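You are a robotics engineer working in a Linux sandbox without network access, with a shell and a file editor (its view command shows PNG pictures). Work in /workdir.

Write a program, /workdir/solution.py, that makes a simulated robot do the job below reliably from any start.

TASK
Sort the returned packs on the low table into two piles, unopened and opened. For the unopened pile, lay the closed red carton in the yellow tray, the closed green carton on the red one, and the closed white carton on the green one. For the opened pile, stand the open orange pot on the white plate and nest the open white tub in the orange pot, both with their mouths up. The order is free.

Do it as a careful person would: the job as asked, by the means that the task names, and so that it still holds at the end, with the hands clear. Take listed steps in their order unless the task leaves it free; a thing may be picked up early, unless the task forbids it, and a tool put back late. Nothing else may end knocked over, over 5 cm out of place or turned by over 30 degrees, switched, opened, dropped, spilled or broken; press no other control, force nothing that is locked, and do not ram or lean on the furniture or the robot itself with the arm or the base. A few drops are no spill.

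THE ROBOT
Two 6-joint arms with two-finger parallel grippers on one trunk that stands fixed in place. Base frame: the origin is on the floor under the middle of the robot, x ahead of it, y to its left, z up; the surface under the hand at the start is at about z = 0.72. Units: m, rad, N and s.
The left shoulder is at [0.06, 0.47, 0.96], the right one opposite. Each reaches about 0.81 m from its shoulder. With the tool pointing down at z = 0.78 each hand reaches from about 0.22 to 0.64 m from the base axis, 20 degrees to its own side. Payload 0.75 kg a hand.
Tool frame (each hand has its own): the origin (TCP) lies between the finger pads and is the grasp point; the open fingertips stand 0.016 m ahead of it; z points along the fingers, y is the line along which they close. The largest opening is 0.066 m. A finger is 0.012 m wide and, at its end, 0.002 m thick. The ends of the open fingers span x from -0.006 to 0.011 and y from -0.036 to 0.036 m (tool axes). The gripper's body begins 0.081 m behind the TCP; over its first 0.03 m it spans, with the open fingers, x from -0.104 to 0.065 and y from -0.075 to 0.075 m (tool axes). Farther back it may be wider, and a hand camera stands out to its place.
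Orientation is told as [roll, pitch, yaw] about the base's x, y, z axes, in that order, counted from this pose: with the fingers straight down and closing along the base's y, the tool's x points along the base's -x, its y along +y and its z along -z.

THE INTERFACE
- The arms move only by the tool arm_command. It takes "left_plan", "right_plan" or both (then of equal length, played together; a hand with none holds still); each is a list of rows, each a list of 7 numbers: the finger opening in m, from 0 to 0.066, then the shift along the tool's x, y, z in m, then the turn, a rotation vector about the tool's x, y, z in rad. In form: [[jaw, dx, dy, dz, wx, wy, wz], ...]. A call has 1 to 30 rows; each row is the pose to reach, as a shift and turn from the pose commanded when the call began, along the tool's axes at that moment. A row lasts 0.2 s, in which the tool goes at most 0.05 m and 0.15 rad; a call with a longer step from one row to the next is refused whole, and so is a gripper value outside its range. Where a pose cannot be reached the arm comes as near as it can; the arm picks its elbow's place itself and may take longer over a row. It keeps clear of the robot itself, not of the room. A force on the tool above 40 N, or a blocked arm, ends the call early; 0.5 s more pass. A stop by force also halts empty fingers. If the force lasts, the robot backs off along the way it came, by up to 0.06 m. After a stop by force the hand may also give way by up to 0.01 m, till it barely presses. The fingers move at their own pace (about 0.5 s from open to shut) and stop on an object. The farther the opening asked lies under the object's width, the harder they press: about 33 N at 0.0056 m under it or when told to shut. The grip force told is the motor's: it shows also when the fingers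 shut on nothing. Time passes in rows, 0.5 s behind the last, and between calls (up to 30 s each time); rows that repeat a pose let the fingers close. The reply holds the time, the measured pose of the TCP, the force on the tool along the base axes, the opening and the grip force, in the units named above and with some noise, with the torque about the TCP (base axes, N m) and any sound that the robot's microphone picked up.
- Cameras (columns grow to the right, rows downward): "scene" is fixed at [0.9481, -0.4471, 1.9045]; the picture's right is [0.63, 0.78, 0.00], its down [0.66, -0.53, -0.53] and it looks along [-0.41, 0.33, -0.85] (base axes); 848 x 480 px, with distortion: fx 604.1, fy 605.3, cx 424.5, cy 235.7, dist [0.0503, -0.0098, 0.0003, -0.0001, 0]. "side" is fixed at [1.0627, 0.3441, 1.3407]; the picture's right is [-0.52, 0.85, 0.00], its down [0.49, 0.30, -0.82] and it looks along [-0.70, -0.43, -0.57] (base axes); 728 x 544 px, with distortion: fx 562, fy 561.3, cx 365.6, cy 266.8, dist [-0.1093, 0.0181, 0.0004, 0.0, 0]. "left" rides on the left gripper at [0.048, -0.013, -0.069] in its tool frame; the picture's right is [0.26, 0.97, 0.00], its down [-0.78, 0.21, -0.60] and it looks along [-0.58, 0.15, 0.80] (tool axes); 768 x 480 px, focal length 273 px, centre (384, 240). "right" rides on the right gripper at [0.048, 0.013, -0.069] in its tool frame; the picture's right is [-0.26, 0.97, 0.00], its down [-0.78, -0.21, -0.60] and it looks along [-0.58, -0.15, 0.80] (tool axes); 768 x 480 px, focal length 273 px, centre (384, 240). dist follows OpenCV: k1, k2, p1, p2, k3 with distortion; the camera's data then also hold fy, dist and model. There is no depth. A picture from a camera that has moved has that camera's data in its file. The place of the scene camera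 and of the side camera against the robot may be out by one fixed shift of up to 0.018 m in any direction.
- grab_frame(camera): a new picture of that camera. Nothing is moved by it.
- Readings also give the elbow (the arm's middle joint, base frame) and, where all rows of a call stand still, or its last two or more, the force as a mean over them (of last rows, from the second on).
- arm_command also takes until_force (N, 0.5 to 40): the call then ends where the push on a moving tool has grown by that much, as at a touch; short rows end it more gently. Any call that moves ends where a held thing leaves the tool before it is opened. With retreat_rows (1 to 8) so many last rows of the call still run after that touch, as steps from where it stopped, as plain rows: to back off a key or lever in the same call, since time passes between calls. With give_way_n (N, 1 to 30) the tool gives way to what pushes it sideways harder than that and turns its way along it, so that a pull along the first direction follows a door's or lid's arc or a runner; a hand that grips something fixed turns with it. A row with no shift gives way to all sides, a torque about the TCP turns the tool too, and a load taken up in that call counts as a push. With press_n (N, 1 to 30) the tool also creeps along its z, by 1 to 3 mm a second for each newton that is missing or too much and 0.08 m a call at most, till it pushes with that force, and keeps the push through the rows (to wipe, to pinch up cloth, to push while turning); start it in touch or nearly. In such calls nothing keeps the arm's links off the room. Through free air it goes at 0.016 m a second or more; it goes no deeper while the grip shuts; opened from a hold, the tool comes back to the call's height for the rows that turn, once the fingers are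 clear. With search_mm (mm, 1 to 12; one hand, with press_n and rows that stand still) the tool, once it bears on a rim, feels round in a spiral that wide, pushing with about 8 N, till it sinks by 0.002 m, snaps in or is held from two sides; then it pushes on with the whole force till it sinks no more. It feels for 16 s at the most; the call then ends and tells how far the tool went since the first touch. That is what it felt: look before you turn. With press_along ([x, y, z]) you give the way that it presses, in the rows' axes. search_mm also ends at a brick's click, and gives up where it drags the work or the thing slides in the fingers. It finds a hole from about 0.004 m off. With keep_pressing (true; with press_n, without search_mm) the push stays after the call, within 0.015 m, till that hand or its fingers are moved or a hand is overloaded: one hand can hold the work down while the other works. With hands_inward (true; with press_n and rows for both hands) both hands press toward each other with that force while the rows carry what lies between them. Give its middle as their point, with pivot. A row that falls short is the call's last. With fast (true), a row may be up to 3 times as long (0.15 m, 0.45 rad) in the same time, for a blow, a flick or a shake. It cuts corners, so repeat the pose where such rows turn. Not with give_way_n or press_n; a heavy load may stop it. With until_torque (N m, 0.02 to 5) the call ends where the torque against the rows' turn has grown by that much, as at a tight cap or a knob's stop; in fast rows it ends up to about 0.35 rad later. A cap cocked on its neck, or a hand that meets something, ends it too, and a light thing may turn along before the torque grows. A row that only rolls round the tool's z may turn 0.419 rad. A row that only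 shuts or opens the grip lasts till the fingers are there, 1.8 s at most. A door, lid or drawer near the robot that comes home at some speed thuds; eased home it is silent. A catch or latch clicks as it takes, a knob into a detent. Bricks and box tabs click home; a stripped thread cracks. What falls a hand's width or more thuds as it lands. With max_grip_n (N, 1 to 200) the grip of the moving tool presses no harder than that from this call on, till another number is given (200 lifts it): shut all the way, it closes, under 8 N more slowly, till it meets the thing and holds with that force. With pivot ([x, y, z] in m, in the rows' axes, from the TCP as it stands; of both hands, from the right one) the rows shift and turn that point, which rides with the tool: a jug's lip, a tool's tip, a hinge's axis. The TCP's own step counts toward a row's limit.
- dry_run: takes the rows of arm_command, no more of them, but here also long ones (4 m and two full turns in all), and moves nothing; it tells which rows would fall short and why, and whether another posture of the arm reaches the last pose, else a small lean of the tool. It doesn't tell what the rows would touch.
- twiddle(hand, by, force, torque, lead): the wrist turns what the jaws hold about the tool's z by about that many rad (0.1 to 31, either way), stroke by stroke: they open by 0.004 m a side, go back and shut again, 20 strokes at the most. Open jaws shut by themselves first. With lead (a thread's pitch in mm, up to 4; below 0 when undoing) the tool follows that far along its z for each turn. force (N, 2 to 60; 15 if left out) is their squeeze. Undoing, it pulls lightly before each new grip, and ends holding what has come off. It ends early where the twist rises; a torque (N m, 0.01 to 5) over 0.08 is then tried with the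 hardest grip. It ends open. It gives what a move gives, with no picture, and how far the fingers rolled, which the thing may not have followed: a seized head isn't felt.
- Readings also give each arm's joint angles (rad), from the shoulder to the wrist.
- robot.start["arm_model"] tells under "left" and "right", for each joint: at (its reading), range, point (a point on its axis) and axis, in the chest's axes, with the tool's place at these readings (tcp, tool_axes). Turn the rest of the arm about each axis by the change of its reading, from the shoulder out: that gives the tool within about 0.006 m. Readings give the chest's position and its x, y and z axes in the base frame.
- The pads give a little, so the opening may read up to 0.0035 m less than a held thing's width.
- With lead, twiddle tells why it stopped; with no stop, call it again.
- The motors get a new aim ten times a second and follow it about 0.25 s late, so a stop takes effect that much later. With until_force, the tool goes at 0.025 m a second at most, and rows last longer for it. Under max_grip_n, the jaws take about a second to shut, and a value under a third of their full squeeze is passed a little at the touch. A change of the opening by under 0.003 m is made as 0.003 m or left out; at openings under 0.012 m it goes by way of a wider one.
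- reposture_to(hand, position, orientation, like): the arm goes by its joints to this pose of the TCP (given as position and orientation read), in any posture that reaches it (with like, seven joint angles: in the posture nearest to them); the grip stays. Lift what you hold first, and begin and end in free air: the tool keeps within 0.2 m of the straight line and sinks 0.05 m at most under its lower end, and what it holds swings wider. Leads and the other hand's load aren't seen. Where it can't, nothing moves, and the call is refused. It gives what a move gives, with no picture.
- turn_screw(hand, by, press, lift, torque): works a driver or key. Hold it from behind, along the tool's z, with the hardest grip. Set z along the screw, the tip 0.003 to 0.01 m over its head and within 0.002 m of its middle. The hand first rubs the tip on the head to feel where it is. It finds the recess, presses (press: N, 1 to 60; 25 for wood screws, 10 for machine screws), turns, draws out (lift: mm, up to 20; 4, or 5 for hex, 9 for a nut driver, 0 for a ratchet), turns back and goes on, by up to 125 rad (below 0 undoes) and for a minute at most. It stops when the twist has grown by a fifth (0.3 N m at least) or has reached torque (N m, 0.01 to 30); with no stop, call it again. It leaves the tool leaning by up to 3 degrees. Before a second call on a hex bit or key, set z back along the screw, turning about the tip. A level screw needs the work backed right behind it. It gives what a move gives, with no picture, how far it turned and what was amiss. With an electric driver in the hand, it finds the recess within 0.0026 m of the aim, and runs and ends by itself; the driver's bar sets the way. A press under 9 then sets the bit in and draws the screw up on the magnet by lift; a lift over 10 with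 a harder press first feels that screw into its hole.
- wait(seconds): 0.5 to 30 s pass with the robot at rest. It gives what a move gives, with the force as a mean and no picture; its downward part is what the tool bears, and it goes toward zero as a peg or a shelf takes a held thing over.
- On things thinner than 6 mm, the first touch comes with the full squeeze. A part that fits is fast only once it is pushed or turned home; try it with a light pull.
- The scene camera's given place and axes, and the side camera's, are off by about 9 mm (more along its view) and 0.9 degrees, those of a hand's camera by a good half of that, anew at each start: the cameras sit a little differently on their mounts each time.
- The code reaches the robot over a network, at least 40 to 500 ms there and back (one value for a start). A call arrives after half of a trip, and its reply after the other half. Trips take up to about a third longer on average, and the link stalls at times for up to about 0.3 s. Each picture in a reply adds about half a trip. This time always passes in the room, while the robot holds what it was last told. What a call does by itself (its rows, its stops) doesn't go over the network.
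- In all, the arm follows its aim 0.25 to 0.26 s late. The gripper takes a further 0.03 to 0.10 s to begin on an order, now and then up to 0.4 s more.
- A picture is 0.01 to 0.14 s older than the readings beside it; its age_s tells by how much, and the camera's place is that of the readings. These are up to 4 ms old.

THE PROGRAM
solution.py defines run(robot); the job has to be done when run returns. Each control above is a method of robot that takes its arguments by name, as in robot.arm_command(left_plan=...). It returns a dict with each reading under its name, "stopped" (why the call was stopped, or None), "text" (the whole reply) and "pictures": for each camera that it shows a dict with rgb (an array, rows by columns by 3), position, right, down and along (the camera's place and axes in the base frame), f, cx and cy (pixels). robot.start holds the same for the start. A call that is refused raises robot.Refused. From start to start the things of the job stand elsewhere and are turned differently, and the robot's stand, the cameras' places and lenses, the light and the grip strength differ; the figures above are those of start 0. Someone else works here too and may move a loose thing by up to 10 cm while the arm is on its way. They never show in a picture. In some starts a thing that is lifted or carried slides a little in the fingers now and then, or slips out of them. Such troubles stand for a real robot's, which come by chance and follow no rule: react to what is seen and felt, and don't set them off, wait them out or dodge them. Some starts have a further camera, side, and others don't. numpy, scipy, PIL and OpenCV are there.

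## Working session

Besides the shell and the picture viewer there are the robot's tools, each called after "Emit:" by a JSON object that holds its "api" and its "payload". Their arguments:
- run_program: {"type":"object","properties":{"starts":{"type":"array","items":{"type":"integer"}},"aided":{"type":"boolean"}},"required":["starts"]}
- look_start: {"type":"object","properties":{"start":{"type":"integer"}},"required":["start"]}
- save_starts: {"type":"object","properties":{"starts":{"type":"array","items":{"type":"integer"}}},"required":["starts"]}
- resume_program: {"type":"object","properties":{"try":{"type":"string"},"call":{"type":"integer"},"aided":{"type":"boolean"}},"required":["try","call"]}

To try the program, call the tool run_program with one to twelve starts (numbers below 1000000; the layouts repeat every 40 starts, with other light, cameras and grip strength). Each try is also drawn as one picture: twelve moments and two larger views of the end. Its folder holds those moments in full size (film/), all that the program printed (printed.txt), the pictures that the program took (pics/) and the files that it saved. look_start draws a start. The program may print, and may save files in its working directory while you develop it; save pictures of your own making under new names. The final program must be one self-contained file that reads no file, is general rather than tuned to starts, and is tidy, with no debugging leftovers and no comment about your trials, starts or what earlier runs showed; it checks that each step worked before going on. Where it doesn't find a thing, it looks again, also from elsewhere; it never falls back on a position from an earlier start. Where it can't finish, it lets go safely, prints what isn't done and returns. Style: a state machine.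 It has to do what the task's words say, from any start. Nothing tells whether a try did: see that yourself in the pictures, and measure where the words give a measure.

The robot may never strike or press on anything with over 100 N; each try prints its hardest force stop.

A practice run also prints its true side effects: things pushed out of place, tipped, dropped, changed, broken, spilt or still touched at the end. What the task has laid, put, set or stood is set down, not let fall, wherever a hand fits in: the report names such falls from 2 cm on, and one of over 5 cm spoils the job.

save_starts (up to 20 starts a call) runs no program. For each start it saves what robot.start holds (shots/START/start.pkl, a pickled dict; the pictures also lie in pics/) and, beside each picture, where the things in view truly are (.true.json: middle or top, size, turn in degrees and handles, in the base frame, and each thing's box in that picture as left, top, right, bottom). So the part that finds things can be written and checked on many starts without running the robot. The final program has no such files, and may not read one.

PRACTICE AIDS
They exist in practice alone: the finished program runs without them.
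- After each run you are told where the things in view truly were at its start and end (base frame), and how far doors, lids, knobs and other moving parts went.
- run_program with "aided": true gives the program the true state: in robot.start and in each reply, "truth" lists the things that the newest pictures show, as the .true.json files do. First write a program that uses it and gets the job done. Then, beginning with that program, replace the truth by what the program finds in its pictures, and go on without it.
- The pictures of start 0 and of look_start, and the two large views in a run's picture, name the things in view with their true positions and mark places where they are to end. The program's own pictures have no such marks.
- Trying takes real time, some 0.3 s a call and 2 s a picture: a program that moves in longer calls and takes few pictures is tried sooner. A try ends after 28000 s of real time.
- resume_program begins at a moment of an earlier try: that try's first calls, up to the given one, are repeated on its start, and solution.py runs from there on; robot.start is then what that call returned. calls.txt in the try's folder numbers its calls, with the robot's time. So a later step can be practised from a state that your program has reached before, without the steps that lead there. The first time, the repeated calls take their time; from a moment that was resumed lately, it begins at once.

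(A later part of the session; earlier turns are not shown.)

```bash
cd /workdir/dev; cat parts/6_map.py parts/9_debug.py
```

```text
# ---------------------------------------------------------------------------------------------
# What is known of the room: one Kalman filter over the things, the cameras and the arms' errors
# ---------------------------------------------------------------------------------------------

LOOSE = spread(0.03, 0.0005, 0.002, 0.15)
SET_DOWN = spread(0.004, 0.001, 0.005, 0.06)
GRIPPED = spread(0.003, 0.003, 0.05, 0.05)
CREEP = spread(0.0005, 1e-5, 1e-5, 0.006)

# Twists by which a held thing may have shifted about the grip point, in the tool's axes.
SLIPS = np.r_[np.zeros((1, 6)), np.diag([0.009, 0.0, 0.008, 0.12, 0.2, 0.2])[[0, 2, 3, 4, 5]],
              -np.diag([0.009, 0.0, 0.006, 0.12, 0.2, 0.2])[[0, 2, 3, 4, 5]],
              [[0.0, 0.0, 0.016, 0.0, 0.0, 0.0], [0.0, 0.0, 0.0, 0.0, 0.45, 0.0], [0.0, 0.0, 0.0, 0.0, -0.45, 0.0]]]


def lying_ways(shape):
    """The shapes that a thing can have at rest, the present one first."""
    if shape.is_open:
        return [shape]
    a, b, c = sorted((shape.length, shape.width, shape.height))
    return sorted([Box(c, b, a), Box(c, a, b), Box(b, a, c)], key=lambda box: box.height != shape.height)


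def area_around(pose, reach):
    return np.array([pose[:2, 3] - reach, pose[:2, 3] + reach])


def verdict(reports):
    """Whether pairs of support and visible share bear a thing out; None if they don't tell."""
    if any(share > 0.2 and borne > SURE for borne, share in reports):
        return True
    return False if any(share > 0.3 and borne < 0.4 for borne, share in reports) else None


class Map:
    def __init__(self, robot, arms):
        self.robot, self.arms = robot, arms
        fixed = [name for name in robot.start["pictures"] if name not in HANDS]
        self.cameras = {name: camera_pose(robot.start["pictures"][name]) for name in fixed}
        doubts = {hand: np.diag(Arm.ERROR_SPREAD ** 2) for hand in HANDS}
        doubts.update({name: spread(0.011, 0.011, 0.01, 0.01) for name in fixed})
        doubts.update({name: LOOSE for name in SHAPES})
        ends = np.cumsum([len(doubt) for doubt in doubts.values()])
        self.slots = {key: np.arange(end - len(doubts[key]), end) for key, end in zip(doubts, ends)}
        self.doubt = block_diag(*doubts.values())
        self.looked_from = {hand: arms[hand].reading for hand in HANDS}
        self.things, self.lost, self.drill = {}, {}, []
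        self.held = self.holder = None
        self.ground, self.views, self.drill_pose = [], {}, None

    def standing(self, but=()):
        return [thing for name, thing in self.things.items() if name not in but]

    def rests_on(self, name, base):
        """Whether a thing is on or in another, however far from its middle."""
        if name == base or name not in self.things or base not in self.things:
            return False
        thing, under = self.things[name], self.things[base]
        place = apply(inverse(under.pose), thing.pose[:3, 3])
        return abs(place[2] - under.shape.seat) < 0.009 and under.shape.outside(place) < 0

    def reset(self, key, doubt):
        slot = self.slots[key]
        self.doubt[slot, :] = self.doubt[:, slot] = 0
        self.doubt[np.ix_(slot, slot)] = doubt

    def loosen(self, key, doubt):
        slot = self.slots[key][-len(doubt):]
        self.doubt[np.ix_(slot, slot)] += doubt

    def put(self, thing, doubt):
        self.things[thing.name] = thing
        if thing.pose[2, 3] < TABLE_Z + 0.002:
            self.ground += list(apply(thing.pose, thing.shape.foot)[:, :2])
        self.lost.pop(thing.name, None)
        self.reset(thing.name, doubt)

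    def lose(self, name):
        if name in self.things:
            self.lost[name] = self.things.pop(name)

    def take(self, name, arm):
        thing = self.things.pop(name)
        self.held, self.holder = thing.at(inverse(arm.pose) @ thing.pose), arm
        self.reset(name, GRIPPED)
        self.loosen(arm.hand, spread(0.001, 0.002, 0.01, 0.005))

    def let_go(self, z):
        thing, pose = self.held, self.holder.pose @ self.held.pose
        self.loosen(self.holder.hand, spread(0.001, 0.002, 0.01, 0.005))
        self.held = self.holder = None
        self.put(thing.at(upright(*pose[:2, 3], z, yaw_of(pose))), SET_DOWN)

    def view(self, camera):
        """A new picture, at the pose that the filter expects."""
        picture = self.robot.grab_frame(camera=camera)["pictures"][camera]
        if camera in HANDS:
            arm = self.arms[camera]
            arm.reading = camera_pose(picture) @ inverse(arm.nominal_mount)
        for hand in HANDS:
            self.age_error(hand, 0.04 if hand == camera else 0.0)
        if camera in HANDS:
            view = View(picture, arm.pose, arm.mount, arm.gap)
        else:
            self.loosen(camera, spread(0.001, 0.001, 0.001, 0.001))
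            view = View(picture, self.cameras[camera], np.eye(4))
        view.balls = np.concatenate([self.arms[hand].bulk for hand in HANDS if hand != camera])
        self.views[camera] = view
        return view

    def age_error(self, hand, least):
        """Forget the part of an arm's error that held only where the arm was before."""
        arm, nearby = self.arms[hand], self.slots[hand][-6:]
        moved = difference(arm.reading, self.looked_from[hand])
        self.looked_from[hand] = arm.reading
        kept = np.exp(-least - np.linalg.norm(moved[:3]) / 0.3 - np.linalg.norm(moved[3:]) / 1.5)
        arm.error[-6:] *= kept
        self.doubt[nearby, :] *= kept
        self.doubt[:, nearby] *= kept
        self.loosen(hand, np.diag(Arm.ERROR_SPREAD[-6:] ** 2) * (1 - kept ** 2))

    def placed(self):
        """All known things at their places in the room, the held one included."""
        carried = [self.held.at(self.holder.pose @ self.held.pose)] if self.held else []
        return self.standing() + carried

    def rows_of(self, key):
        """How the pose in the room of a camera's carrier or of a thing hangs on the filter's state."""
        rows = np.zeros((6, len(self.doubt)))
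        if key in HANDS:
            rows[:, self.slots[key]] = self.arms[key].error_rows(self.arms[key].reading)
        elif self.held and key == self.held.name:
            axes = self.holder.pose[:3, :3]
            rows = self.rows_of(self.holder.hand)
            rows[:3] += np.cross(rows[3:].T, axes @ self.held.pose[:3, 3]).T
            rows[:, self.slots[key]] = np.kron(np.eye(2), axes)
        else:
            rows[:, self.slots[key]] = np.eye(6)
        return rows

    def match(self, camera, view, starts=()):
        """Fit the known things to a view and learn from those that the picture bears out.

        starts are things as a search found them in this view.  Returns, for each thing that
        should show, its support and the share of its edges in view.
        """
        known, expected = {thing.name: thing for thing in self.placed()}, view.carrier
        for name in known:
            self.loosen(name, CREEP if name in self.things else GRIPPED * (0.5 if camera == self.holder.hand else 0.02))
        hiders = list(known.values()) + self.drill
        names = [name for name in known if outline_of(view, known[name], hiders).share > 0.12]
        begin = {**known, **{thing.name: thing for thing in starts}}

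        def attempt(names, things, reaches):
            rows = np.concatenate([self.rows_of(key) for key in [camera] + names])
            priors = [expected] + [known[name].pose for name in names]
            others = [thing for thing in hiders if thing.name not in names]
            things, doubt = fit(view, things, priors, rows @ self.doubt @ rows.T, others, reaches)
            seen = {thing.name: support(view, thing, things + others) for thing in things}
            drift = [difference(*pair) for pair in zip([view.carrier] + [t.pose for t in things], priors)]
            return seen, things, view.carrier, rows, np.concatenate(drift), doubt

        def merit(result):
            seen, _, _, rows, drift, _ = result
            surprise = drift @ np.linalg.solve(rows @ self.doubt @ rows.T, drift)
            return sum(np.sqrt(share) * max(borne - 0.3, 0) for borne, share in seen.values()) - 0.002 * surprise

        results = []
        for reaches in ((8, 6, 4, 3, 2), (18, 12, 8, 5, 3, 2), (32, 22, 14, 8, 5, 3, 2)):
            view.carrier = expected
            results.append(attempt(names, [begin[name] for name in names], reaches))
        result = max(results, key=merit)
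        seen = result[0]
        good = [thing for thing in result[1] if seen[thing.name][0] > SURE - 0.08]
        if len(good) < len(names):
            view.carrier = result[2] if good else expected
            result = attempt([thing.name for thing in good], good, (6, 4, 3, 2))
        view.carrier = result[2]
        self.learn(*result[3:])
        return {**seen, **result[0]}

    def learn(self, rows, drift, doubt):
        """Carry what a fit found over to all that the filter holds."""
        before = rows @ self.doubt @ rows.T
        gain = np.linalg.solve(before, rows @ self.doubt).T
        change = gain @ drift
        self.doubt -= gain @ (before - doubt) @ gain.T
        self.doubt = (self.doubt + self.doubt.T) / 2
        for hand, arm in self.arms.items():
            arm.error += change[self.slots[hand]]
        for name, pose in self.cameras.items():
            self.cameras[name] = nudged(pose, change[self.slots[name]])
        for thing in self.standing() + [self.held] * bool(self.held):
            thing.pose = nudged(thing.pose, change[self.slots[thing.name]])

    def look(self, camera):
        return self.match(camera, self.view(camera))

    def find(self, name, view):
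        """Search a view for a thing: on the table and on other things, in each way it can lie."""
        others = [thing for thing in self.placed() + self.drill if thing.name != name]
        last = self.lost.get(name)
        if last is None:
            return search(view, name, SHAPES[name], others, TABLE_Z, lean=0.03)
        levels = [(TABLE_Z, np.clip(area_around(last.pose, 0.16), *WORKSPACE))]
        if name not in ("tray", "plate"):
            levels += [(base.seat, area_around(base.pose, base.shape.radius))
                       for base in self.standing() if apart(base.pose, last.pose) < 0.25]
        best = None
        for choices in (levels, [(TABLE_Z, WORKSPACE)]):
            for shape in lying_ways(last.shape):
                for z, area in choices:
                    found = search(view, name, shape, others, z, area)
                    if found and (best is None or found[0] > best[0]):
                        best = found
                if best and best[0] > 0.75:
                    return best
        return best

    def scan(self, camera, afresh=False):
        """Take a picture, check the known things in it and search it for the missing ones.

        With afresh, the known things are searched for as well, for a camera not yet tied in.
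        """
        view, starts = self.view(camera), []
        for thing in self.standing() if afresh else ():
            found = search(view, thing.name, thing.shape, starts, thing.pose[2, 3],
                           area_around(thing.pose, 0.09), lean=0.06)
            if found:
                twist = (yaw_of(found[1].pose) - yaw_of(thing.pose) + np.pi / 2) % np.pi - np.pi / 2
                yaw = yaw_of(thing.pose) + (0 if thing.shape.is_round else twist)
                starts.append(thing.at(upright(*found[1].pose[:3, 3], yaw)))
        seen = self.match(camera, view, starts)
        return self.match(camera, view) if self.seek(view) else seen

    def missing(self):
        return [name for name in SHAPES if name not in [thing.name for thing in self.placed()]]

    def seek(self, view):
        """Search a view for the missing things.  Returns whether it showed any."""
        missing = self.missing()
        for name in missing:
            found = self.find(name, view)
            if found:
                self.put(found[1], LOOSE)
        return self.missing() != missing

    def review(self, cameras):
        """Check all things with several cameras, and search for those that aren't where they were."""
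        reports = [self.look(camera) for camera in cameras]
        for name in list(self.things):
            if verdict([report[name] for report in reports if name in report]) is False:
                self.lose(name)
        for camera in cameras:
            if self.missing() and self.seek(self.views[camera]):
                for each in cameras:
                    self.match(each, self.views[each])

    def find_drill(self, views):
        pose = find_drill(views, self.drill_pose)
        if pose is not None:
            self.drill_pose, self.drill = pose, drill_parts(pose)

    def refit_held(self):
        """Find how the held thing sits in the fingers, even if it has slid.  Returns its support."""
        held, hand = self.held, self.holder.hand
        view = self.view(hand)
        doubt, best = block_diag(spread(1e-5, 1e-5, 1e-5, 1e-5), spread(0.004, 0.004, 0.1, 0.1)), (0.0, None)
        for slip in SLIPS:
            pose = view.carrier @ nudged(make_pose(GRIP_POINT), slip) @ make_pose(-GRIP_POINT) @ held.pose
            (thing,), _ = fit(view, [held.at(pose)], [view.carrier, pose], doubt, [], (32, 20, 12, 7, 4, 2))
            borne, share = support(view, thing, [])
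            merit = np.sqrt(share) * (borne - 0.3) * (0.9 if slip.any() else 1.0)
            if borne > SURE and merit > best[0]:
                best = (merit, thing)
        if best[1]:
            held.pose = inverse(view.carrier) @ best[1].pose
            self.reset(held.name, GRIPPED)
        return self.match(hand, view).get(held.name, (0.0, 0.0))[0]




# ======================= debug hooks =======================
import os, time, pickle, traceback
np.set_printoptions(precision=1, suppress=True, linewidth=200)
_N = {'staples box': 'red', 'panel pins box': 'green', 'bandage box': 'white', 'screw pot': 'pot', 'screw tub': 'tub', 'side plate': 'plate', 'tees tray': 'tray', 'screw gun': 'gun'}
_D = dict(n=0, calls=0, truth={}, clock=0, t0=time.time(), moves=[], raw=[])
def _log(*a):
    with open('log.txt', 'a') as f: print(f"[{_D['calls']:3d} {_D['clock']:.0f}s]", *a, file=f)
def _md(d): return np.r_[d[:3] * 1e3, np.degrees(d[3:])]
class _Robot:
    def __init__(s, r): s.r, s.start, s.Refused = r, r.start, r.Refused
    def __getattr__(s, k):
        def call(**kw):
            rep = getattr(s.r, k)(**kw); _D['calls'] += 1; _D['clock'] = rep.get('clock', _D['clock']); _D['last'] = rep
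            if k == 'grab_frame':
                _D['truth'] = {_N[t['name']]: t for t in rep.get('truth', []) if t['name'] in _N and 'centre' in t}
            if rep.get('stopped') or 'heard' in rep.get('text', '') or 'sound' in rep.get('text', ''): _log('REPLY', rep['text'][-300:].replace('\n', ' | '))
            return rep
        return call
def _wrap(cls, name, after):
    old = getattr(cls, name)
    def new(self, *a, **k):
        r = old(self, *a, **k); after(self, r, *a, **k); return r
    setattr(cls, name, new)
def _after_match(m, seen, camera, view, starts=()):
    _D['n'] += 1; things = m.placed(); out = []
    for t in things:
        if t.name not in seen: continue
        s = f"{t.name[:3]}{'*' if m.held and m.held.name == t.name else ''} {seen[t.name][0]:.2f}/{seen[t.name][1]:.1f}"
        tr = _D['truth'].get(t.name)
        if tr and 'centre' in tr: s += str(((apply(t.pose, [0, 0, t.shape.height / 2]) - tr['centre']) * 1e3).round().astype(int)).replace(' ', ',').replace(',,', ',').replace('[,', '[')
        out.append(s)
    _log(f"  #{_D['n']} {camera}:", ' '.join(out))
    im = (255 * (view.rgb[:, :, ::-1] / 255) ** 0.8).astype(np.uint8).copy()
    for t in things:
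        o = outline_of(view, t, things + m.drill)
        for u, kd in zip(o.pixels, o.kinds): cv2.circle(im, tuple((u * 16).astype(int)), 20, [(255, 0, 255), (255, 255, 0), (255, 0, 0)][kd], -1, cv2.LINE_AA, 4)
    cv2.putText(im, f"#{_D['n']} {_D.get('state')} {camera}", (5, 20), 0, 0.7, (0, 255, 255), 2)
    cv2.imwrite(f"dbg_{_D['n']:03d}.jpg", im, [1, 80])
_wrap(Map, 'match', _after_match)
def _after_send(arm, r, aims, jaw):
    _D['moves'].append((_D['calls'], _D.get('state'), arm.hand, len(aims), arm.aim.copy(), arm.reading.copy(), arm.pose, arm.gap, _D['last'].get(arm.hand + '_ft_force'), _D['last'].get(arm.hand + '_finger_force')))
_wrap(Arm, 'send', _after_send)
_wrap(Arm, 'settle', lambda arm, r, *a, **k: _log(f'  settle off {r * 1e3:.1f}'))
_wrap(Arm, 'feel_to', lambda arm, r, pose, *a, **k: _log(f'  feel short {r * 1e3:.1f} left', _md(difference(pose, arm.pose))))
_wrap(Arm, 'set_jaw', lambda arm, r, jaw, *a: _log(f'  jaw {jaw:.3f} gap {arm.gap:.4f}'))
_wrap(Map, 'refit_held', lambda m, r: _log(f'  held {r:.2f} gap {m.holder.gap:.4f} vs plan', _md(difference(inverse(m.held.pose), _D['job'].move.take.grip)), 'tilt %.1f' % np.degrees(tilt_of(m.holder.pose @ m.held.pose))))
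_wrap(Map, 'find_drill', lambda m, r, v: _log('  drill', None if m.drill_pose is None else (m.drill_pose[:2, 3] * 1e3, round(np.degrees(yaw_of(m.drill_pose))))))
_wrap(Map, 'lose', lambda m, r, n: _log('  LOSE', n))
_wrap(Map, 'find', lambda m, r, n, v: _log('  find', n, r and (round(float(r[0]), 2), r[1].pose[:3, 3] * 1e3, r[1].shape.height)))
def _state(name):
    old = getattr(Job, name)
    def new(self):
        _D['state'] = name; _D['job'] = self
        _log(name.upper(), f"(real {time.time() - _D['t0']:.0f})", *([] if not self.arm else ['err', _md(difference(self.arm.pose, self.arm.reading))]))
        try: r = old(self)
        except Exception as e:
            _log('TROUBLE', repr(e)); raise
        if name == 'choose' and self.move:
            k = self.move.take
            _log(f"  MOVE {k.name}->{self.move.base} {k.arm.hand} lean {np.degrees(np.arccos(-k.grip[2, 2])):.0f} skew {np.degrees(np.linalg.norm(difference(k.stance, k.grip)[3:])):.0f} at", apply(k.grip, GRIP_POINT) * 1e3, f"jaw {k.jaw:.3f} slant {k.slant} price {k.price:.1f}/{self.move.price:.1f}")
        return r
    setattr(Job, name, new)
for _s in State:
    if _s is not State.DONE: _state(_s.name.lower())
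def run(robot):
    try: Job(_Robot(robot)).run()
    except Exception:
        _log(traceback.format_exc()); print(traceback.format_exc()[-600:])
    pickle.dump(_D['moves'], open('moves.pkl', 'wb'))
```

```bash
cd /workdir/dev; cat parts/7_plan.py
```

```text
# ---------------------------------------------------------------------------------------------
# Planning: where to grip, where to set down, and the ways in between
# ---------------------------------------------------------------------------------------------

BEAM = Thing("beam", Box(0.4, 1.4, 0.83), upright(-0.022, 0.0, 0.0))
GRIP_DEPTH = {"red": 0.012, "green": 0.016, "white": 0.020, "pot": 0.012, "tub": 0.006}
WALL = 0.002
HOVER = 0.085
LIFT = 0.02
SHORT_OF_FLOOR = 0.012
DROP_IN = {None: 0.03, "plate": 0.04, "pot": 0.078, "tray": 0.065, "red": 0.04, "green": 0.03}
TURNS = np.array([upright(0, 0, 0, yaw) for yaw in np.arange(24) * np.pi / 12])


def backed(poses, distance, slant=0.0):
    """Tool poses drawn back along the fingers, or at a slant toward the hand's camera."""
    return poses @ make_pose(distance * np.array([np.sin(slant), 0.0, -np.cos(slant)]))


def lifted(poses, height):
    return make_pose((0.0, 0.0, height)) @ poses


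def levelled(pose):
    return upright(*pose[:3, 3], yaw_of(pose))


def thickness(shape):
    """What lies between the fingers: a cup's wall or a carton's width."""
    return WALL if shape.is_round else shape.width


def release_gap(shape):
    return min(JAW_OPEN, thickness(shape) + (0.014 if shape.is_round else 0.009))


def load_balls(held):
    """Small balls over the held thing, in the tool's axes."""
    rings = [held.shape.foot, held.shape.top]
    if not held.shape.is_round:
        rings += [(ring + np.roll(ring, 1, 0)) / 2 for ring in rings]
    points = apply(held.pose, np.concatenate(rings))
    return np.c_[points, np.full(len(points), 0.001)]


def grips(thing):
    """The tool's poses in the thing's axes, and their prices."""
    shape = thing.shape
    z = shape.height - min(GRIP_DEPTH[thing.name], shape.height / 2)
    if shape.is_round:
        flare = (shape.radius - shape.foot_radius) / shape.height
        middle = shape.foot_radius + flare * z - WALL / 2
        places = [(make_pose((0.0, side * middle, z), turn([-side * flare, 0.0, 0.0])), 0.0) for side in (-1, 1)]
    else:
        places = [(make_pose((share * shape.length, 0.0, z)), 14 * share ** 2)
                  for share in (0, -0.17, 0.17, -0.34, 0.34)]
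    found = [(place @ make_pose(rotation=turn([0.0, lean, 0.0]) @ TOOL_DOWN) @ make_pose(-GRIP_POINT),
              aside + 1.5 * lean ** 2)
             for (place, aside), lean in itertools.product(places, np.radians(range(-45, 46, 5)))]
    return map(np.array, zip(*found))


def stances(thing):
    """Poses of the thing as the fingers may treat it: turned into itself, and then a little askew.

    A carton that is taken askew lines up as the fingers close.  Gives both turns, and prices.
    """
    if thing.shape.is_round:
        return TURNS, np.tile(np.eye(3), (len(TURNS), 1, 1)), np.zeros(len(TURNS))
    skews = [(roll, 0.0) for roll in (0, -0.12, 0.12, -0.24, 0.24)]
    skews += itertools.product((-0.2, 0.0, 0.2), (-0.3, 0.3))
    return map(np.array, zip(*[(spin, turn([roll, 0.0, yaw]), 4 * abs(roll) + 16 * roll ** 2 + 8 * abs(yaw))
                               for spin in TURNS[::12] for roll, yaw in skews]))


def openings(shape):
    """Finger openings for the approach, and their prices."""
    spare = (0.026, 0.016) if shape.is_round else (0.022, 0.010)
    return [(min(JAW_OPEN, thickness(shape) + extra), price) for extra, price in zip(spare, (0.0, 0.4))]


def seats(thing, base):
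    """The poses that a thing may take on or in its base, and their prices."""
    local = lifted(TURNS, base.shape.seat)
    prices = (0.0 if thing.shape.is_round else 0.4) * np.abs(local[:, 1, 0])
    if base.name == "tray":
        places = (qmc.Halton(4, scramble=False).random(1500) - 0.5) * [0.11, 0.06, 2 * np.pi, 1]
        local = np.r_[local, [upright(x, y, base.shape.seat + SHORT_OF_FLOOR * (k > 0), yaw) for x, y, yaw, k in places]]
        local = local[base.shape.outside(apply(local, thing.shape.foot)).max(1) < -0.014]
        prices = (10 * np.linalg.norm(local[:, :2, 3], axis=1) + 0.4 * np.abs(local[:, 0, 0] * local[:, 1, 0])
                  + 2.0 * (local[:, 2, 3] > base.shape.seat))
    return levelled(base.pose) @ local, prices


@dataclass
class Take:
    """A way to take a thing.  stance is the tool's pose in the thing's axes as the fingers close,
    and grip is that pose once they hold it."""
    price: float
    arm: Arm
    name: str
    stance: np.ndarray
    grip: np.ndarray
    jaw: float
    slant: float


@dataclass
class Move:
    """Taking a thing and giving it the pose seat, on its base or, with none, on the table."""
    price: float
    take: Take
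    base: str
    seat: np.ndarray


class Planner:
    def __init__(self, room):
        self.room = room
        self.random = np.random.default_rng(0)
        self.disregarded = None

    def obstacles(self):
        return self.room.standing(but=(self.disregarded,)) + self.room.drill + [BEAM]

    def clearance(self, arm, poses, gap, touched=(), load=None):
        """How much room the arm has at each pose.  Fingers and load may meet the touched things."""
        centres, radii = arm.balls(poses, gap, load)
        meeting = np.arange(len(radii)) < 2 * len(FINGER_BALLS) + (0 if load is None else len(load))
        room = (centres[..., 2] - TABLE_Z - radii) * (1 + 4 * meeting if touched else 1)
        low, high = centres.min(0) - radii[:, None] - 0.04, centres.max(0) + radii[:, None] + 0.04
        for thing in self.obstacles():
            hull = apply(thing.pose, thing.shape.hull)
            near = ((low < hull.max(0)) & (high > hull.min(0))).all(1) & ~(meeting & (thing.name in touched))
            pad = radii[near] + (0.004 if thing.name == "drill" else 0.0)
            room[:, near] = np.minimum(room[:, near], thing.distance(centres[:, near]) - pad)
        return room.min(1)

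    def effort(self, arm, stations, gap, touched):
        """The price of each of some short motions, given as arrays of poses along them."""
        strain, room = np.zeros(len(stations[0])), np.ones(len(stations[0]))
        for poses in stations:
            strain[strain < 1] = np.maximum(strain[strain < 1], arm.strain(poses[strain < 1]))
        for poses in stations:
            possible = (strain < 1) & (room > 0)
            if possible.any():
                room[possible] = np.minimum(room[possible], self.clearance(arm, poses[possible], gap, touched))
        twist = arm.kinematics.solve(stations[0])[0][:, [3, 5]]
        prices = 1.2 * strain ** 4 + 4 * ramp(room, 0.028, 0.0) ** 3 + twist ** 2 @ [0.08, 0.04]
        return np.where((strain < 1) & (room > 0.001), prices, np.inf)

    def picking(self, arm, name, tools, jaw, slant=0.0):
        way = [backed(tools, distance, slant) for distance in (HOVER, 0.055, 0.028)]
        prices = self.effort(arm, [tools, lifted(tools, LIFT)] + way, jaw, (name,))
        rise = 0.058 if SHAPES[name].is_round else 0.04
        return np.where(way[0][:, 2, 3] - tools[:, 2, 3] > rise, prices + abs(slant), np.inf)

    def placing(self, arm, thing, base, tools):
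        touched = (thing.name,) if base in (None, "tray") else (thing.name, base)
        way = [backed(tools, 0.035), backed(tools, HOVER), lifted(tools, DROP_IN[base])]
        return self.effort(arm, [tools] + way, release_gap(thing.shape), touched)

    def vacant(self, thing, poses, but, margin):
        """Which of the poses the thing can be lowered into without meeting another."""
        outline = load_balls(thing.at(np.eye(4)))[:, :3]
        points = np.r_[outline, outline * [0.5, 0.5, 1], outline + [0, 0, 0.12]]
        points = apply(poses, points)
        free = np.ones(len(poses), bool)
        for other in self.obstacles():
            if other.name not in but:
                free &= other.distance(points).min(1) > margin
        return free

    def free_seats(self, thing, base):
        poses, prices = seats(thing, self.room.things[base])
        pile = next(pile for pile in PILES if base in pile)
        keep = np.isfinite(prices) & self.vacant(thing, poses, pile[:pile.index(base) + 2], 0.005)
        return poses[keep], prices[keep]

    def free_spots(self, thing, margin=0.035):
        """Poses on the open table, among the places where things are known to have stood."""
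        border = cv2.convexHull(np.array(self.room.ground, np.float32))
        tray = self.room.things.get("tray")
        places = [upright(x, y, TABLE_Z) for x, y in grid(*WORKSPACE, 0.04)
                  if cv2.pointPolygonTest(border, (x, y), True) > thing.shape.radius / 2]
        poses = (np.array(places)[:, None] @ TURNS[::2]).reshape(-1, 4, 4)
        if tray:
            poses = poses[tray.shape.outside(apply(inverse(tray.pose), poses[:, :3, 3])) > 0]
        return poses[self.vacant(thing, poses, (thing.name,), margin)]

    def takes(self, name):
        """The best way for each hand to get each grip on the thing, the cheapest first."""
        thing = self.room.things[name]
        if any(self.room.rests_on(other.name, name) for other in self.room.standing(but=(self.disregarded,))):
            return []
        (tools, prices), (turns, skews, extras) = grips(thing), stances(thing)
        local, holds = turns @ tools[:, None], turns @ tools[:, None]
        local[..., :3, :3] = skews @ holds[..., :3, :3]
        local[..., :3, 3] += (holds[..., :3, :3] - local[..., :3, :3]) @ GRIP_POINT
        local[..., 2, 3] += 0.01 * np.abs(skews[:, 2, 1])
        poses = (levelled(thing.pose) @ local).reshape(-1, 4, 4)
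        needed = thickness(thing.shape) + 0.009 + 0.03 * np.abs(skews[:, 1, 0])
        ways, found = list(itertools.product(openings(thing.shape), (0.0, 0.45, -0.45, 0.9))), []
        for arm in self.room.arms.values():
            totals = np.array([self.picking(arm, name, poses, jaw, slant).reshape(len(tools), -1)
                               + np.where(jaw > needed, narrow + extras, np.inf) for (jaw, narrow), slant in ways])
            for k in np.flatnonzero(np.isfinite(totals).any((0, 2))):
                way, j = np.unravel_index(totals[:, k].argmin(), totals[:, k].shape)
                (jaw, _), slant = ways[way]
                found.append(Take(totals[way, k, j] + prices[k], arm, name, local[k, j], holds[k, j], jaw, slant))
        return sorted(found, key=lambda take: take.price)

    def moves(self, name, base, poses, prices):
        """The ways to bring a thing to one of the poses, the best first."""
        thing, found = self.room.things[name], []
        for take in self.takes(name) if len(poses) else ():
            if len(found) > 8 and take.price + prices.min() > sorted(move.price for move in found)[8]:
                break
            totals = take.price + prices + self.placing(take.arm, thing, base, poses @ take.grip)
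            if np.isfinite(totals.min()):
                found.append(Move(totals.min(), take, base, poses[totals.argmin()]))
        return sorted(found, key=lambda move: move.price)

    def direct(self, name, base):
        return self.moves(name, base, *self.free_seats(self.room.things[name], base))

    def relays(self, name, base):
        """The ways to set a thing on the table where a hand can take it on to its base."""
        thing = self.room.things[name]
        spots, (poses, prices) = self.free_spots(thing), self.free_seats(thing, base)
        if not len(spots) or not len(poses):
            return []
        onward, jaw = np.full(len(spots), np.inf), openings(thing.shape)[0][0]
        for arm in self.room.arms.values():
            ends = [(price + (prices + self.placing(arm, thing, base, poses @ tool)).min(), tool)
                    for tool, price in zip(*grips(thing))]
            for rest, tool in sorted(ends, key=lambda end: end[0])[:5]:
                if np.isfinite(rest):
                    onward = np.minimum(onward, rest + self.picking(arm, name, spots @ tool, jaw))
        best = np.argsort(onward)[:min(200, np.isfinite(onward).sum())]
        both_ways = np.r_[spots[best], spots[best] @ TURNS[12]]
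        return self.moves(name, None, both_ways, np.tile(onward[best], 2) + 1.0)

    def clearings(self, name, base):
        """The ways to move aside a thing that keeps another from being taken or set down."""
        found = []
        for other in self.room.standing(but=("tray", "plate", name, base)):
            self.disregarded = other.name
            helps = self.direct(name, base) or self.relays(name, base)
            self.disregarded = None
            if helps:
                spots = self.free_spots(other)
                near = np.linalg.norm(spots[:, :2, 3] - self.room.things[name].pose[:2, 3], axis=1)
                found += self.moves(other.name, None, spots, helps[0].price + 1.0 + 3 * ramp(near, 0.22, 0.1))
        return sorted(found, key=lambda move: move.price)

    def options(self, name, base):
        """The moves that bring a thing onto its base or nearer to that end, the best first."""
        found = self.direct(name, base)
        for fallback, good_enough in ((self.relays, 3.5), (self.clearings, 4.5)):
            if not found or found[0].price > good_enough:
                found = sorted(found + fallback(name, base), key=lambda move: move.price)
        return found

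    def routable(self, move):
        take = move.take
        thing = self.room.things[take.name]
        tool = levelled(thing.pose) @ take.stance
        if not self.route(take.arm, take.arm.pose, backed(tool, HOVER, take.slant), take.jaw):
            return False
        self.disregarded = take.name
        way = self.route(take.arm, lifted(tool, LIFT), lifted(move.seat @ take.grip, DROP_IN[move.base]),
                         thickness(thing.shape), load_balls(thing.at(inverse(take.grip))))
        self.disregarded = None
        return way is not None

    def seat_for_held(self, base):
        """The best pose for the held thing on its base or, with none, on the table; or None."""
        arm, held = self.room.holder, self.room.held
        if base:
            poses, prices = self.free_seats(held, base)
        else:
            poses = self.free_spots(held, 0.02)
            prices = 4 * np.linalg.norm(poses[:, :2, 3] - arm.pose[:2, 3], axis=1)
        if not len(poses):
            return None
        totals = prices + self.placing(arm, held, base, poses @ inverse(held.pose))
        return poses[totals.argmin()] if np.isfinite(totals.min()) else None

    def lookout(self, view, above, base):
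        """A pose near above from which the hand's camera sees the base past the held thing."""
        arm, held, thing = self.room.holder, self.room.held, self.room.things[base]
        poses = np.array([shifted(above, way * reach + [0, 0, rise]) for way in circle(12)
                          for reach in (0.04, 0.07, 0.1, 0.13) for rise in (0.01, 0.04)])
        poses = poses[(arm.strain(poses) < 1) & (self.clearance(arm, poses, arm.gap, load=load_balls(held)) > 0.015)]
        best, view = (0.0, above), copy.copy(view)
        for pose in poses:
            view.carrier = pose
            share = outline_of(view, thing, self.room.standing() + [held.at(pose @ held.pose)]).share
            best = max(best, (share - 2.5 * np.linalg.norm(pose[:3, 3] - above[:3, 3]), pose), key=lambda pair: pair[0])
        return best[1]

    def resting_pose(self, arm):
        """A pose high by the shoulder that looks over the table and hides little of it."""
        places = grid(*WORKSPACE * [1, 0.6], 0.06)
        places, side = np.c_[places, np.full(len(places), TABLE_Z)], SIDE[arm.hand]
        choices = []
        for bearing, price in ((-0.3, 0.0), (-0.8, 0.05), (0.25, 0.05)):
            place = arm.kinematics.shoulder + [0.29 * np.cos(bearing), 0.29 * side * np.sin(bearing), 0.16]
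            heading = np.arctan2(-place[1], 0.52 - place[0])
            pose = make_pose(place, turn([0.0, 0.0, heading]) @ turn([0.0, -0.35, 0.0]) @ TOOL_DOWN)
            centres, radii = arm.balls(pose[None], JAW_OPEN)
            hidden = [behind(np.c_[centres[0], radii], places, camera[:3, 3]).mean()
                      for camera in self.room.cameras.values()]
            choices.append((price + np.mean(hidden), pose))
        return min(choices, key=lambda choice: choice[0])[1]

    def route(self, arm, start, goal, gap, load=None):
        """Poses between which the arm can go straight, from start to goal, or None."""
        other = next(each for each in self.room.arms.values() if each is not arm).bulk

        def room_at(poses):
            centres, radii = arm.balls(poses, gap, load)
            between = np.linalg.norm(centres[:, :, None] - other[:, :3], axis=-1) - other[:, 3] - radii[:, None]
            return np.minimum(self.clearance(arm, poses, gap, load=load), between.min((1, 2)))

        ends = np.array([start, goal])
        end_room, limit = room_at(ends), max(1.0, arm.strain(ends).max() + 0.03)

        def passable(poses):
            gone = np.linalg.norm(poses[:, None, :3, 3] - ends[:, :3, 3], axis=-1)
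            needed = np.minimum(wide, (end_room - 0.003 + widening * gone).min(1))
            return (arm.strain(poses) < limit) & (room_at(poses) > needed)

        for wide, widening, count in ((0.025, 0.15, 150), (0.013, 0.05, 400), (0.004, 0.0, 400)):
            vias = self.vias(start, goal, count)
            nodes = np.r_[ends, vias[passable(vias)][:30 + count // 4]]
            path = shortest_path(nodes, load is not None, lambda a, b: passable(
                line(a, b, steps_between(a, b, 0.012, 0.08))).all())
            if path:
                return path
        return None

    def vias(self, start, goal, count):
        """Poses through which a way might lead; all lean as the start or the goal does."""
        poses = [raised(end, height) for end in (start, goal) for height in (0.02, 0.045, 0.07, 0.1, 0.14, 0.2)]
        poses += [backed(end, distance, slant) for end in (start, goal) for distance in (0.04, 0.08)
                  for slant in (-0.45, 0.0, 0.45, 0.9)]
        for _ in range(count):
            share = self.random.uniform()
            place = (1 - share) * start[:3, 3] + share * goal[:3, 3] + self.random.normal(0, [0.07, 0.07, 0])
            place[2] += 0.3 * self.random.uniform() ** 2
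            spin = turn([0.0, 0.0, self.random.normal(0, 0.9)])
            poses.append(make_pose(place, spin @ (start if self.random.uniform() > share else goal)[:3, :3]))
        return np.array(poses)


def shortest_path(nodes, low, passable):
    """The cheapest passable way from the first node to the second; with low, height costs."""
    places, axes = nodes[:, :3, 3], nodes[:, :3, :3].reshape(-1, 9)
    costs = (np.linalg.norm(places[:, None] - places, axis=-1) + 0.02
             + 0.04 * np.linalg.norm(axes[:, None] - axes, axis=-1))
    if low:
        costs *= 1 + 5 * (places[:, None, 2] + places[:, 2] - 2 * TABLE_Z)
    checked = set()
    for _ in range(250):
        before = dijkstra(costs, indices=0, return_predecessors=True)[1]
        path = [1]
        while path[-1] > 0:
            path.append(before[path[-1]])
        if path[-1] < 0:
            return None
        for a, b in set(zip(path, path[1:])) - checked:
            if not passable(nodes[a], nodes[b]):
                costs[a, b] = costs[b, a] = 0
                break
            checked.add((a, b))
        else:
            return [nodes[k] for k in path[-2::-1]]
    return None
```

```bash
cd /workdir/dev; cat parts/8_job.py; cat t8.py
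```

```text
# ---------------------------------------------------------------------------------------------
# The job
# ---------------------------------------------------------------------------------------------

SQUEEZE = {"red": 15, "green": 15, "white": 15, "pot": 30, "tub": 30}
MOST_TROUBLES = 14
MOST_MOVES = 24


class State(Enum):
    SURVEY = auto()
    REVIEW = auto()
    SEARCH = auto()
    CHOOSE = auto()
    APPROACH = auto()
    GRASP = auto()
    LIFT = auto()
    CARRY = auto()
    ALIGN = auto()
    SET_DOWN = auto()
    RELEASE = auto()
    RECOVER = auto()
    FINISH = auto()
    DONE = auto()


class Job:
    """The state machine.  Each state is the method of its name, and returns the next state."""

    def __init__(self, robot):
        self.robot = robot
        self.arms = {hand: Arm(robot, hand) for hand in HANDS}
        self.room = Map(robot, self.arms)
        self.planner = Planner(self.room)
        self.move = self.arm = self.offset = self.way_out = None
        self.troubles = self.moves = self.searches = 0

    def run(self):
        state = State.SURVEY
        while state is not State.DONE:
            try:
                state = getattr(self, state.name.lower())()
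            except (Trouble, self.robot.Refused) as trouble:
                print(f"{state.name}: {trouble}")
                self.troubles += 1
                state = State.RECOVER if self.troubles < MOST_TROUBLES else State.FINISH

    # --- Looking -----------------------------------------------------------------------------

    def survey(self):
        """Raise the hands, find where their cameras sit, and find the things and the drill."""
        for arm in self.arms.values():
            wide = arm.picture()
            arm.follow([raised(arm.pose, max(0.02, 1.12 - arm.pose[2, 3]))], jaw=0.03)
            arm.set_jaw(0.03)
            arm.mount = calibrate_mount([(wide, JAW_OPEN), (arm.picture(), arm.gap)], arm.mount)
            arm.set_jaw(JAW_OPEN)
        first, *other_fixed = self.room.cameras
        for camera in (first, *HANDS, *other_fixed):
            self.room.scan(camera, afresh=camera != first)
        self.room.find_drill(list(self.room.views.values()))
        return State.REVIEW

    def review(self):
        """With both arms out of the way, check the whole table."""
        for arm in self.arms.values():
            self.rest(arm)
        self.room.review((*self.room.cameras, *HANDS))
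        self.room.find_drill(list(self.room.views.values()))
        return State.SEARCH if self.room.missing() and self.searches < 4 else State.CHOOSE

    def search(self):
        """Look for what is missing from several places over the table."""
        self.searches += 1
        lost = [self.room.lost[name].pose[:2, 3] for name in self.room.missing() if name in self.room.lost]
        for x, y in [place - [0.1, 0.0] for place in lost] + [(0.42, 0.0), (0.32, 0.2), (0.32, -0.2), (0.5, 0.25), (0.5, -0.25)]:
            arm = self.arms["left" if y > 0 else "right"]
            poses = np.array([make_pose((np.clip(x, 0.27, 0.55), y, z), TOOL_DOWN) for z in (0.92, 0.98, 1.04, 1.1)])
            poses = poses[(arm.strain(poses) < 1) & (self.planner.clearance(arm, poses, JAW_OPEN) > 0.04)]
            if len(poses) and self.room.missing():
                self.rest(self.other(arm))
                self.travel(arm, poses[0])
                self.room.scan(arm.hand)
        return State.REVIEW

    def confirm(self, name):
        """Look at a thing, with the working hand's camera and, if need be, with the others."""
        reports = []
        for camera in (self.arm.hand, *self.room.cameras, self.other(self.arm).hand):
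            reports.append(self.room.look(camera).get(name, (0.0, 0.0)))
            if verdict(reports):
                return
        if verdict(reports) is False:
            self.room.lose(name)
            raise Trouble(f"the {LABELS[name]} isn't where it was")

    # --- Deciding ----------------------------------------------------------------------------

    def is_done(self, name, base):
        if not self.room.rests_on(name, base):
            return False
        thing, under = self.room.things[name], self.room.things[base]
        if base == "tray":
            return under.shape.outside(apply(inverse(under.pose) @ thing.pose, thing.shape.foot)).max() < 0
        return apart(thing.pose, under.pose) < (0.022 if base == "plate" else 0.014)

    def left_to_do(self):
        """For each pile, the pairs of thing and base from the first that isn't in place."""
        return [list(itertools.dropwhile(lambda pair: self.is_done(*pair), zip(pile[1:], pile))) for pile in PILES]

    def choose(self):
        """Pick the next move: the pile of the opened packs first, unless the other is much easier."""
        options = []
        for steps in self.left_to_do():
            if steps and set(steps[0]) <= set(self.room.things) and not (options and options[0].price < 3):
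                options = sorted(options + self.planner.options(*steps[0]), key=lambda move: move.price)
        self.move = next(filter(self.planner.routable, options[:10]), None)
        self.moves += 1
        if self.move is None or self.moves > MOST_MOVES:
            return State.FINISH
        self.arm = self.move.take.arm
        return State.APPROACH

    # --- Taking a thing ----------------------------------------------------------------------

    def grasp_pose(self, back=0.0):
        take = self.move.take
        return backed(levelled(self.room.things[take.name].pose) @ take.stance, back, take.slant)

    def aim_at_grasp(self, back, within):
        """Look and correct until the tool stands where it should, back metres before the grasp."""
        take = self.move.take
        for _ in range(4):
            self.confirm(take.name)
            off = difference(self.grasp_pose(back), self.arm.pose)
            if np.linalg.norm(off[:3]) < within and np.linalg.norm(off[3:]) < 12 * within:
                return
            if np.linalg.norm(off[:3]) > 0.025 or np.linalg.norm(off[3:]) > 0.3:
                break
            self.arm.settle(self.grasp_pose(back), within / 2)
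        raise Trouble(f"the hand didn't line up with the {LABELS[take.name]}")

    def approach(self):
        take = self.move.take
        self.arm.set_jaw(take.jaw)
        self.travel(self.arm, self.grasp_pose(HOVER), look=True)
        self.way_out = self.arm.pose
        self.aim_at_grasp(HOVER, 0.005)
        self.arm.settle(self.grasp_pose(0.04), 0.002)
        self.aim_at_grasp(0.04, 0.003)
        return State.GRASP

    def grasp(self):
        take, arm = self.move.take, self.arm
        if arm.feel_to(self.grasp_pose()) > 0.004:
            raise Trouble(f"the fingers met something before the {LABELS[take.name]}")
        self.aim_at_grasp(0.0, 0.003)
        arm.set_jaw(0.0, SQUEEZE[take.name])
        self.room.take(take.name, arm)
        self.room.held.pose = inverse(take.grip) @ take.stance @ self.room.held.pose
        if not self.fingers_hold():
            raise Trouble(f"the fingers missed the {LABELS[take.name]}")
        return State.LIFT

    def fingers_hold(self):
        shape = self.room.held.shape
        return 0.0015 < self.arm.gap < 0.012 if shape.is_round else -0.006 < self.arm.gap - shape.width < 0.009

    def check_hold(self):
        """Make sure that the thing is in the fingers, and measure how it sits there."""
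        if not self.fingers_hold():
            raise Trouble(f"the {LABELS[self.room.held.name]} has slipped out")
        self.room.refit_held()

    def lift(self):
        self.way_out = None
        self.arm.settle(lifted(self.arm.pose, LIFT), 0.003)
        self.check_hold()
        return State.CARRY

    # --- Setting it down ---------------------------------------------------------------------

    def place_pose(self, height=0.0):
        """The tool's pose that puts the held thing so high over its seat."""
        base = levelled(self.room.things[self.move.base].pose) if self.move.base else np.eye(4)
        return lifted(base @ self.offset @ inverse(self.room.held.pose), height)

    def carry(self):
        move, room = self.move, self.room
        if move.base:
            move.seat = self.planner.seat_for_held(move.base) if move.base in room.things else None
        if move.seat is None:
            move.base, move.seat = None, self.planner.seat_for_held(None)
            if move.seat is None:
                return State.FINISH
        self.offset = inverse(levelled(room.things[move.base].pose)) @ move.seat if move.base else move.seat
        if move.base:
            above = self.place_pose(DROP_IN[move.base])
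            self.travel(self.arm, self.planner.lookout(room.views[self.arm.hand], above, move.base))
            self.confirm(move.base)
            self.check_hold()
        self.travel(self.arm, self.place_pose(DROP_IN[move.base]))
        return State.ALIGN

    def align(self):
        """Bring the held thing right over its seat, as the hand's camera and the others see it."""
        base = self.move.base
        for _ in range(4):
            self.arm.settle(self.place_pose(DROP_IN[base]), 0.0012)
            self.check_hold()
            if base:
                self.confirm(base)
            off = difference(self.place_pose(DROP_IN[base]), self.arm.pose)
            if np.linalg.norm(off[:3]) < 0.003 and np.linalg.norm(off[3:]) < 0.04:
                self.way_out = self.arm.pose
                return State.SET_DOWN
        raise Trouble(f"the {LABELS[self.room.held.name]} didn't line up with its place")

    def set_down(self):
        name = self.room.held.name
        short = self.arm.feel_to(self.place_pose(-0.003), 0.004)
        if not self.fingers_hold():
            raise Trouble(f"the {LABELS[name]} has slipped out")
        if short > 0.012:
            raise Trouble(f"the {LABELS[name]} met something {short:.3f} m over its place")
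        return State.RELEASE

    def release(self):
        arm, room, base = self.arm, self.room, self.move.base
        name = room.held.name
        arm.set_jaw(release_gap(room.held.shape), arm.squeeze)
        room.let_go(room.things[base].seat if base else TABLE_Z)
        self.way_out = backed(arm.pose, HOVER)
        arm.settle(backed(arm.pose, 0.01), 0.004)
        arm.follow([self.way_out], 0.012)
        self.way_out = None
        arm.set_jaw(JAW_OPEN)
        self.confirm(name)
        return State.REVIEW

    # --- When things go wrong, and the end ---------------------------------------------------

    def recover(self):
        """Get clear of what was touched; go on with a thing that is still held, or look afresh."""
        arm, room = self.arm, self.room
        if room.held and not self.fingers_hold():
            name, jaw = room.held.name, self.move.take.jaw
            room.let_go(TABLE_Z)
            room.lose(name)
            arm.set_jaw(jaw)
            if self.way_out is None:
                self.way_out = backed(arm.pose, 0.03)
        way_out, self.way_out = self.way_out, None
        if way_out is not None:
            arm.follow([way_out], 0.012)
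        if not room.held:
            return State.REVIEW
        room.review((*room.cameras, *HANDS))
        return State.CARRY

    def finish(self):
        """Put down what is held, clear the hands, and tell what isn't done."""
        steps = [self.put_down] * bool(self.room.held) + [lambda arm=arm: self.rest(arm) for arm in self.arms.values()]
        for step in steps:
            try:
                step()
            except (Trouble, self.robot.Refused) as trouble:
                print(f"FINISH: {trouble}")
        undone = [f"{LABELS[name]} on the {LABELS[base]}" for steps in self.left_to_do() for name, base in steps]
        print("Not done: " + "; ".join(undone) if undone else "Both piles stand.")
        return State.DONE

    def put_down(self):
        """Lower the held thing where it is until it bears on something, and let go."""
        arm, held = self.arm, self.room.held
        arm.feel_to(lifted(arm.pose, TABLE_Z - 0.003 - apply(arm.pose @ held.pose, held.shape.hull)[:, 2].min()))
        arm.set_jaw(release_gap(held.shape))
        self.room.let_go(TABLE_Z)
        arm.follow([backed(arm.pose, HOVER)], 0.012)

    # --- Getting about -----------------------------------------------------------------------

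    def other(self, arm):
        return next(each for each in self.arms.values() if each is not arm)

    def rest(self, arm):
        pose = self.planner.resting_pose(arm)
        if np.linalg.norm(difference(pose, arm.pose)[:3]) > 0.05:
            self.travel(arm, pose)
        if arm.jaw < JAW_OPEN:
            arm.set_jaw(JAW_OPEN)

    def travel(self, arm, goal, look=False):
        """Take a free way to a pose; with look, stop before the last stretch to see where the hand is."""
        load = load_balls(self.room.held) if self.room.holder is arm else None
        way = self.planner.route(arm, arm.pose, goal, arm.gap, load)
        if way is None:
            raise Trouble(f"the {arm.hand} arm has no free way")
        for pose in way:
            left = np.linalg.norm(pose[:3, 3] - arm.pose[:3, 3])
            if look and pose is way[-1]:
                if left > 0.1:
                    arm.follow([nudged(pose, difference(arm.pose, pose) * 0.08 / left)])
                self.room.look(arm.hand)
            arm.follow([pose], 0.03 if load is None else 0.02)


def run(robot):
    Job(robot).run()
# offline planner test on true layouts
from dbg import *
import time
class Fake:
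    def __init__(s,st): s.start=st
    def grab_frame(s,camera): return {'pictures':s.start['pictures']}
def setup(s,rng=None):
    st,th=load(s); P=tposes(th); rb=Fake(st); arms={h:Arm(rb,h) for h in HANDS}; m=Map(rb,arms)
    for t in P.values(): m.put(t,LOOSE)
    m.drill=drill_parts(upright(*th['gun']['xy'],.72,np.radians(th['gun']['yaw'])))
    for h in HANDS: arms[h].reading=make_pose((.29,SIDE[h]*.44,1.12),turn([0,0,-SIDE[h]*.7])@TOOL_DOWN)
    return m,Planner(m)
def sim(m,pl):
    out=''
    for pile in PILES:
        for base,name in zip(pile,pile[1:]):
            for k in range(3):
                t=time.time(); kind=''
                mv=pl.direct(name,base)
                if not mv or mv[0].price>3.5:
                    mv=sorted(mv+pl.relays(name,base),key=lambda x:x.price)
                if not mv or mv[0].price>4.5:
                    mv=sorted(mv+pl.clearings(name,base),key=lambda x:x.price)
                ok=None
                for i,x in enumerate(mv[:6]):
                    k=x.take; th=m.things[k.name]; tool=th.pose@k.stance
                    r1=pl.route(k.arm,k.arm.pose,backed(tool,HOVER,k.slant),k.jaw)
                    m.things.pop(k.name)
                    r2=r1 and pl.route(k.arm,lifted(tool,LIFT),lifted(x.goal,DROP_IN[x.base]),thickness(th.shape),load_balls(th.at(inverse(k.grip))))
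                    m.things[k.name]=th
                    if r2: ok=x; break
                    out+='!' if r1 else '?'
                if ok is None: out+=f' {name}:FAIL({len(mv)})'; return out
                lean=np.degrees(np.arccos(-k.grip[2,2])); roll=np.degrees(tilt_of(k.stance@inverse(k.grip))); off=0 if th.shape.is_round else abs(apply(k.grip,GRIP_POINT)[0])*1e3
                out+=f" {k.name[:3]}{'' if x.base else '>T'}:{k.arm.hand[0]}{lean:.0f}"+(f'r{roll:.0f}' if roll>1 else '')+(f'o{off:.0f}' if off>1 else '')+('s' if k.slant else '')+f"/{x.price:.1f}"+(f'({time.time()-t:.0f}s)' if time.time()-t>9 else '')
                m.put(th.at(x.goal@inverse(k.grip)),SET_DOWN)
                if x.base: break
    return out
if __name__=='__main__':
    for s in eval(sys.argv[1]):
        print(s,sim(*setup(s)),flush=True)
```

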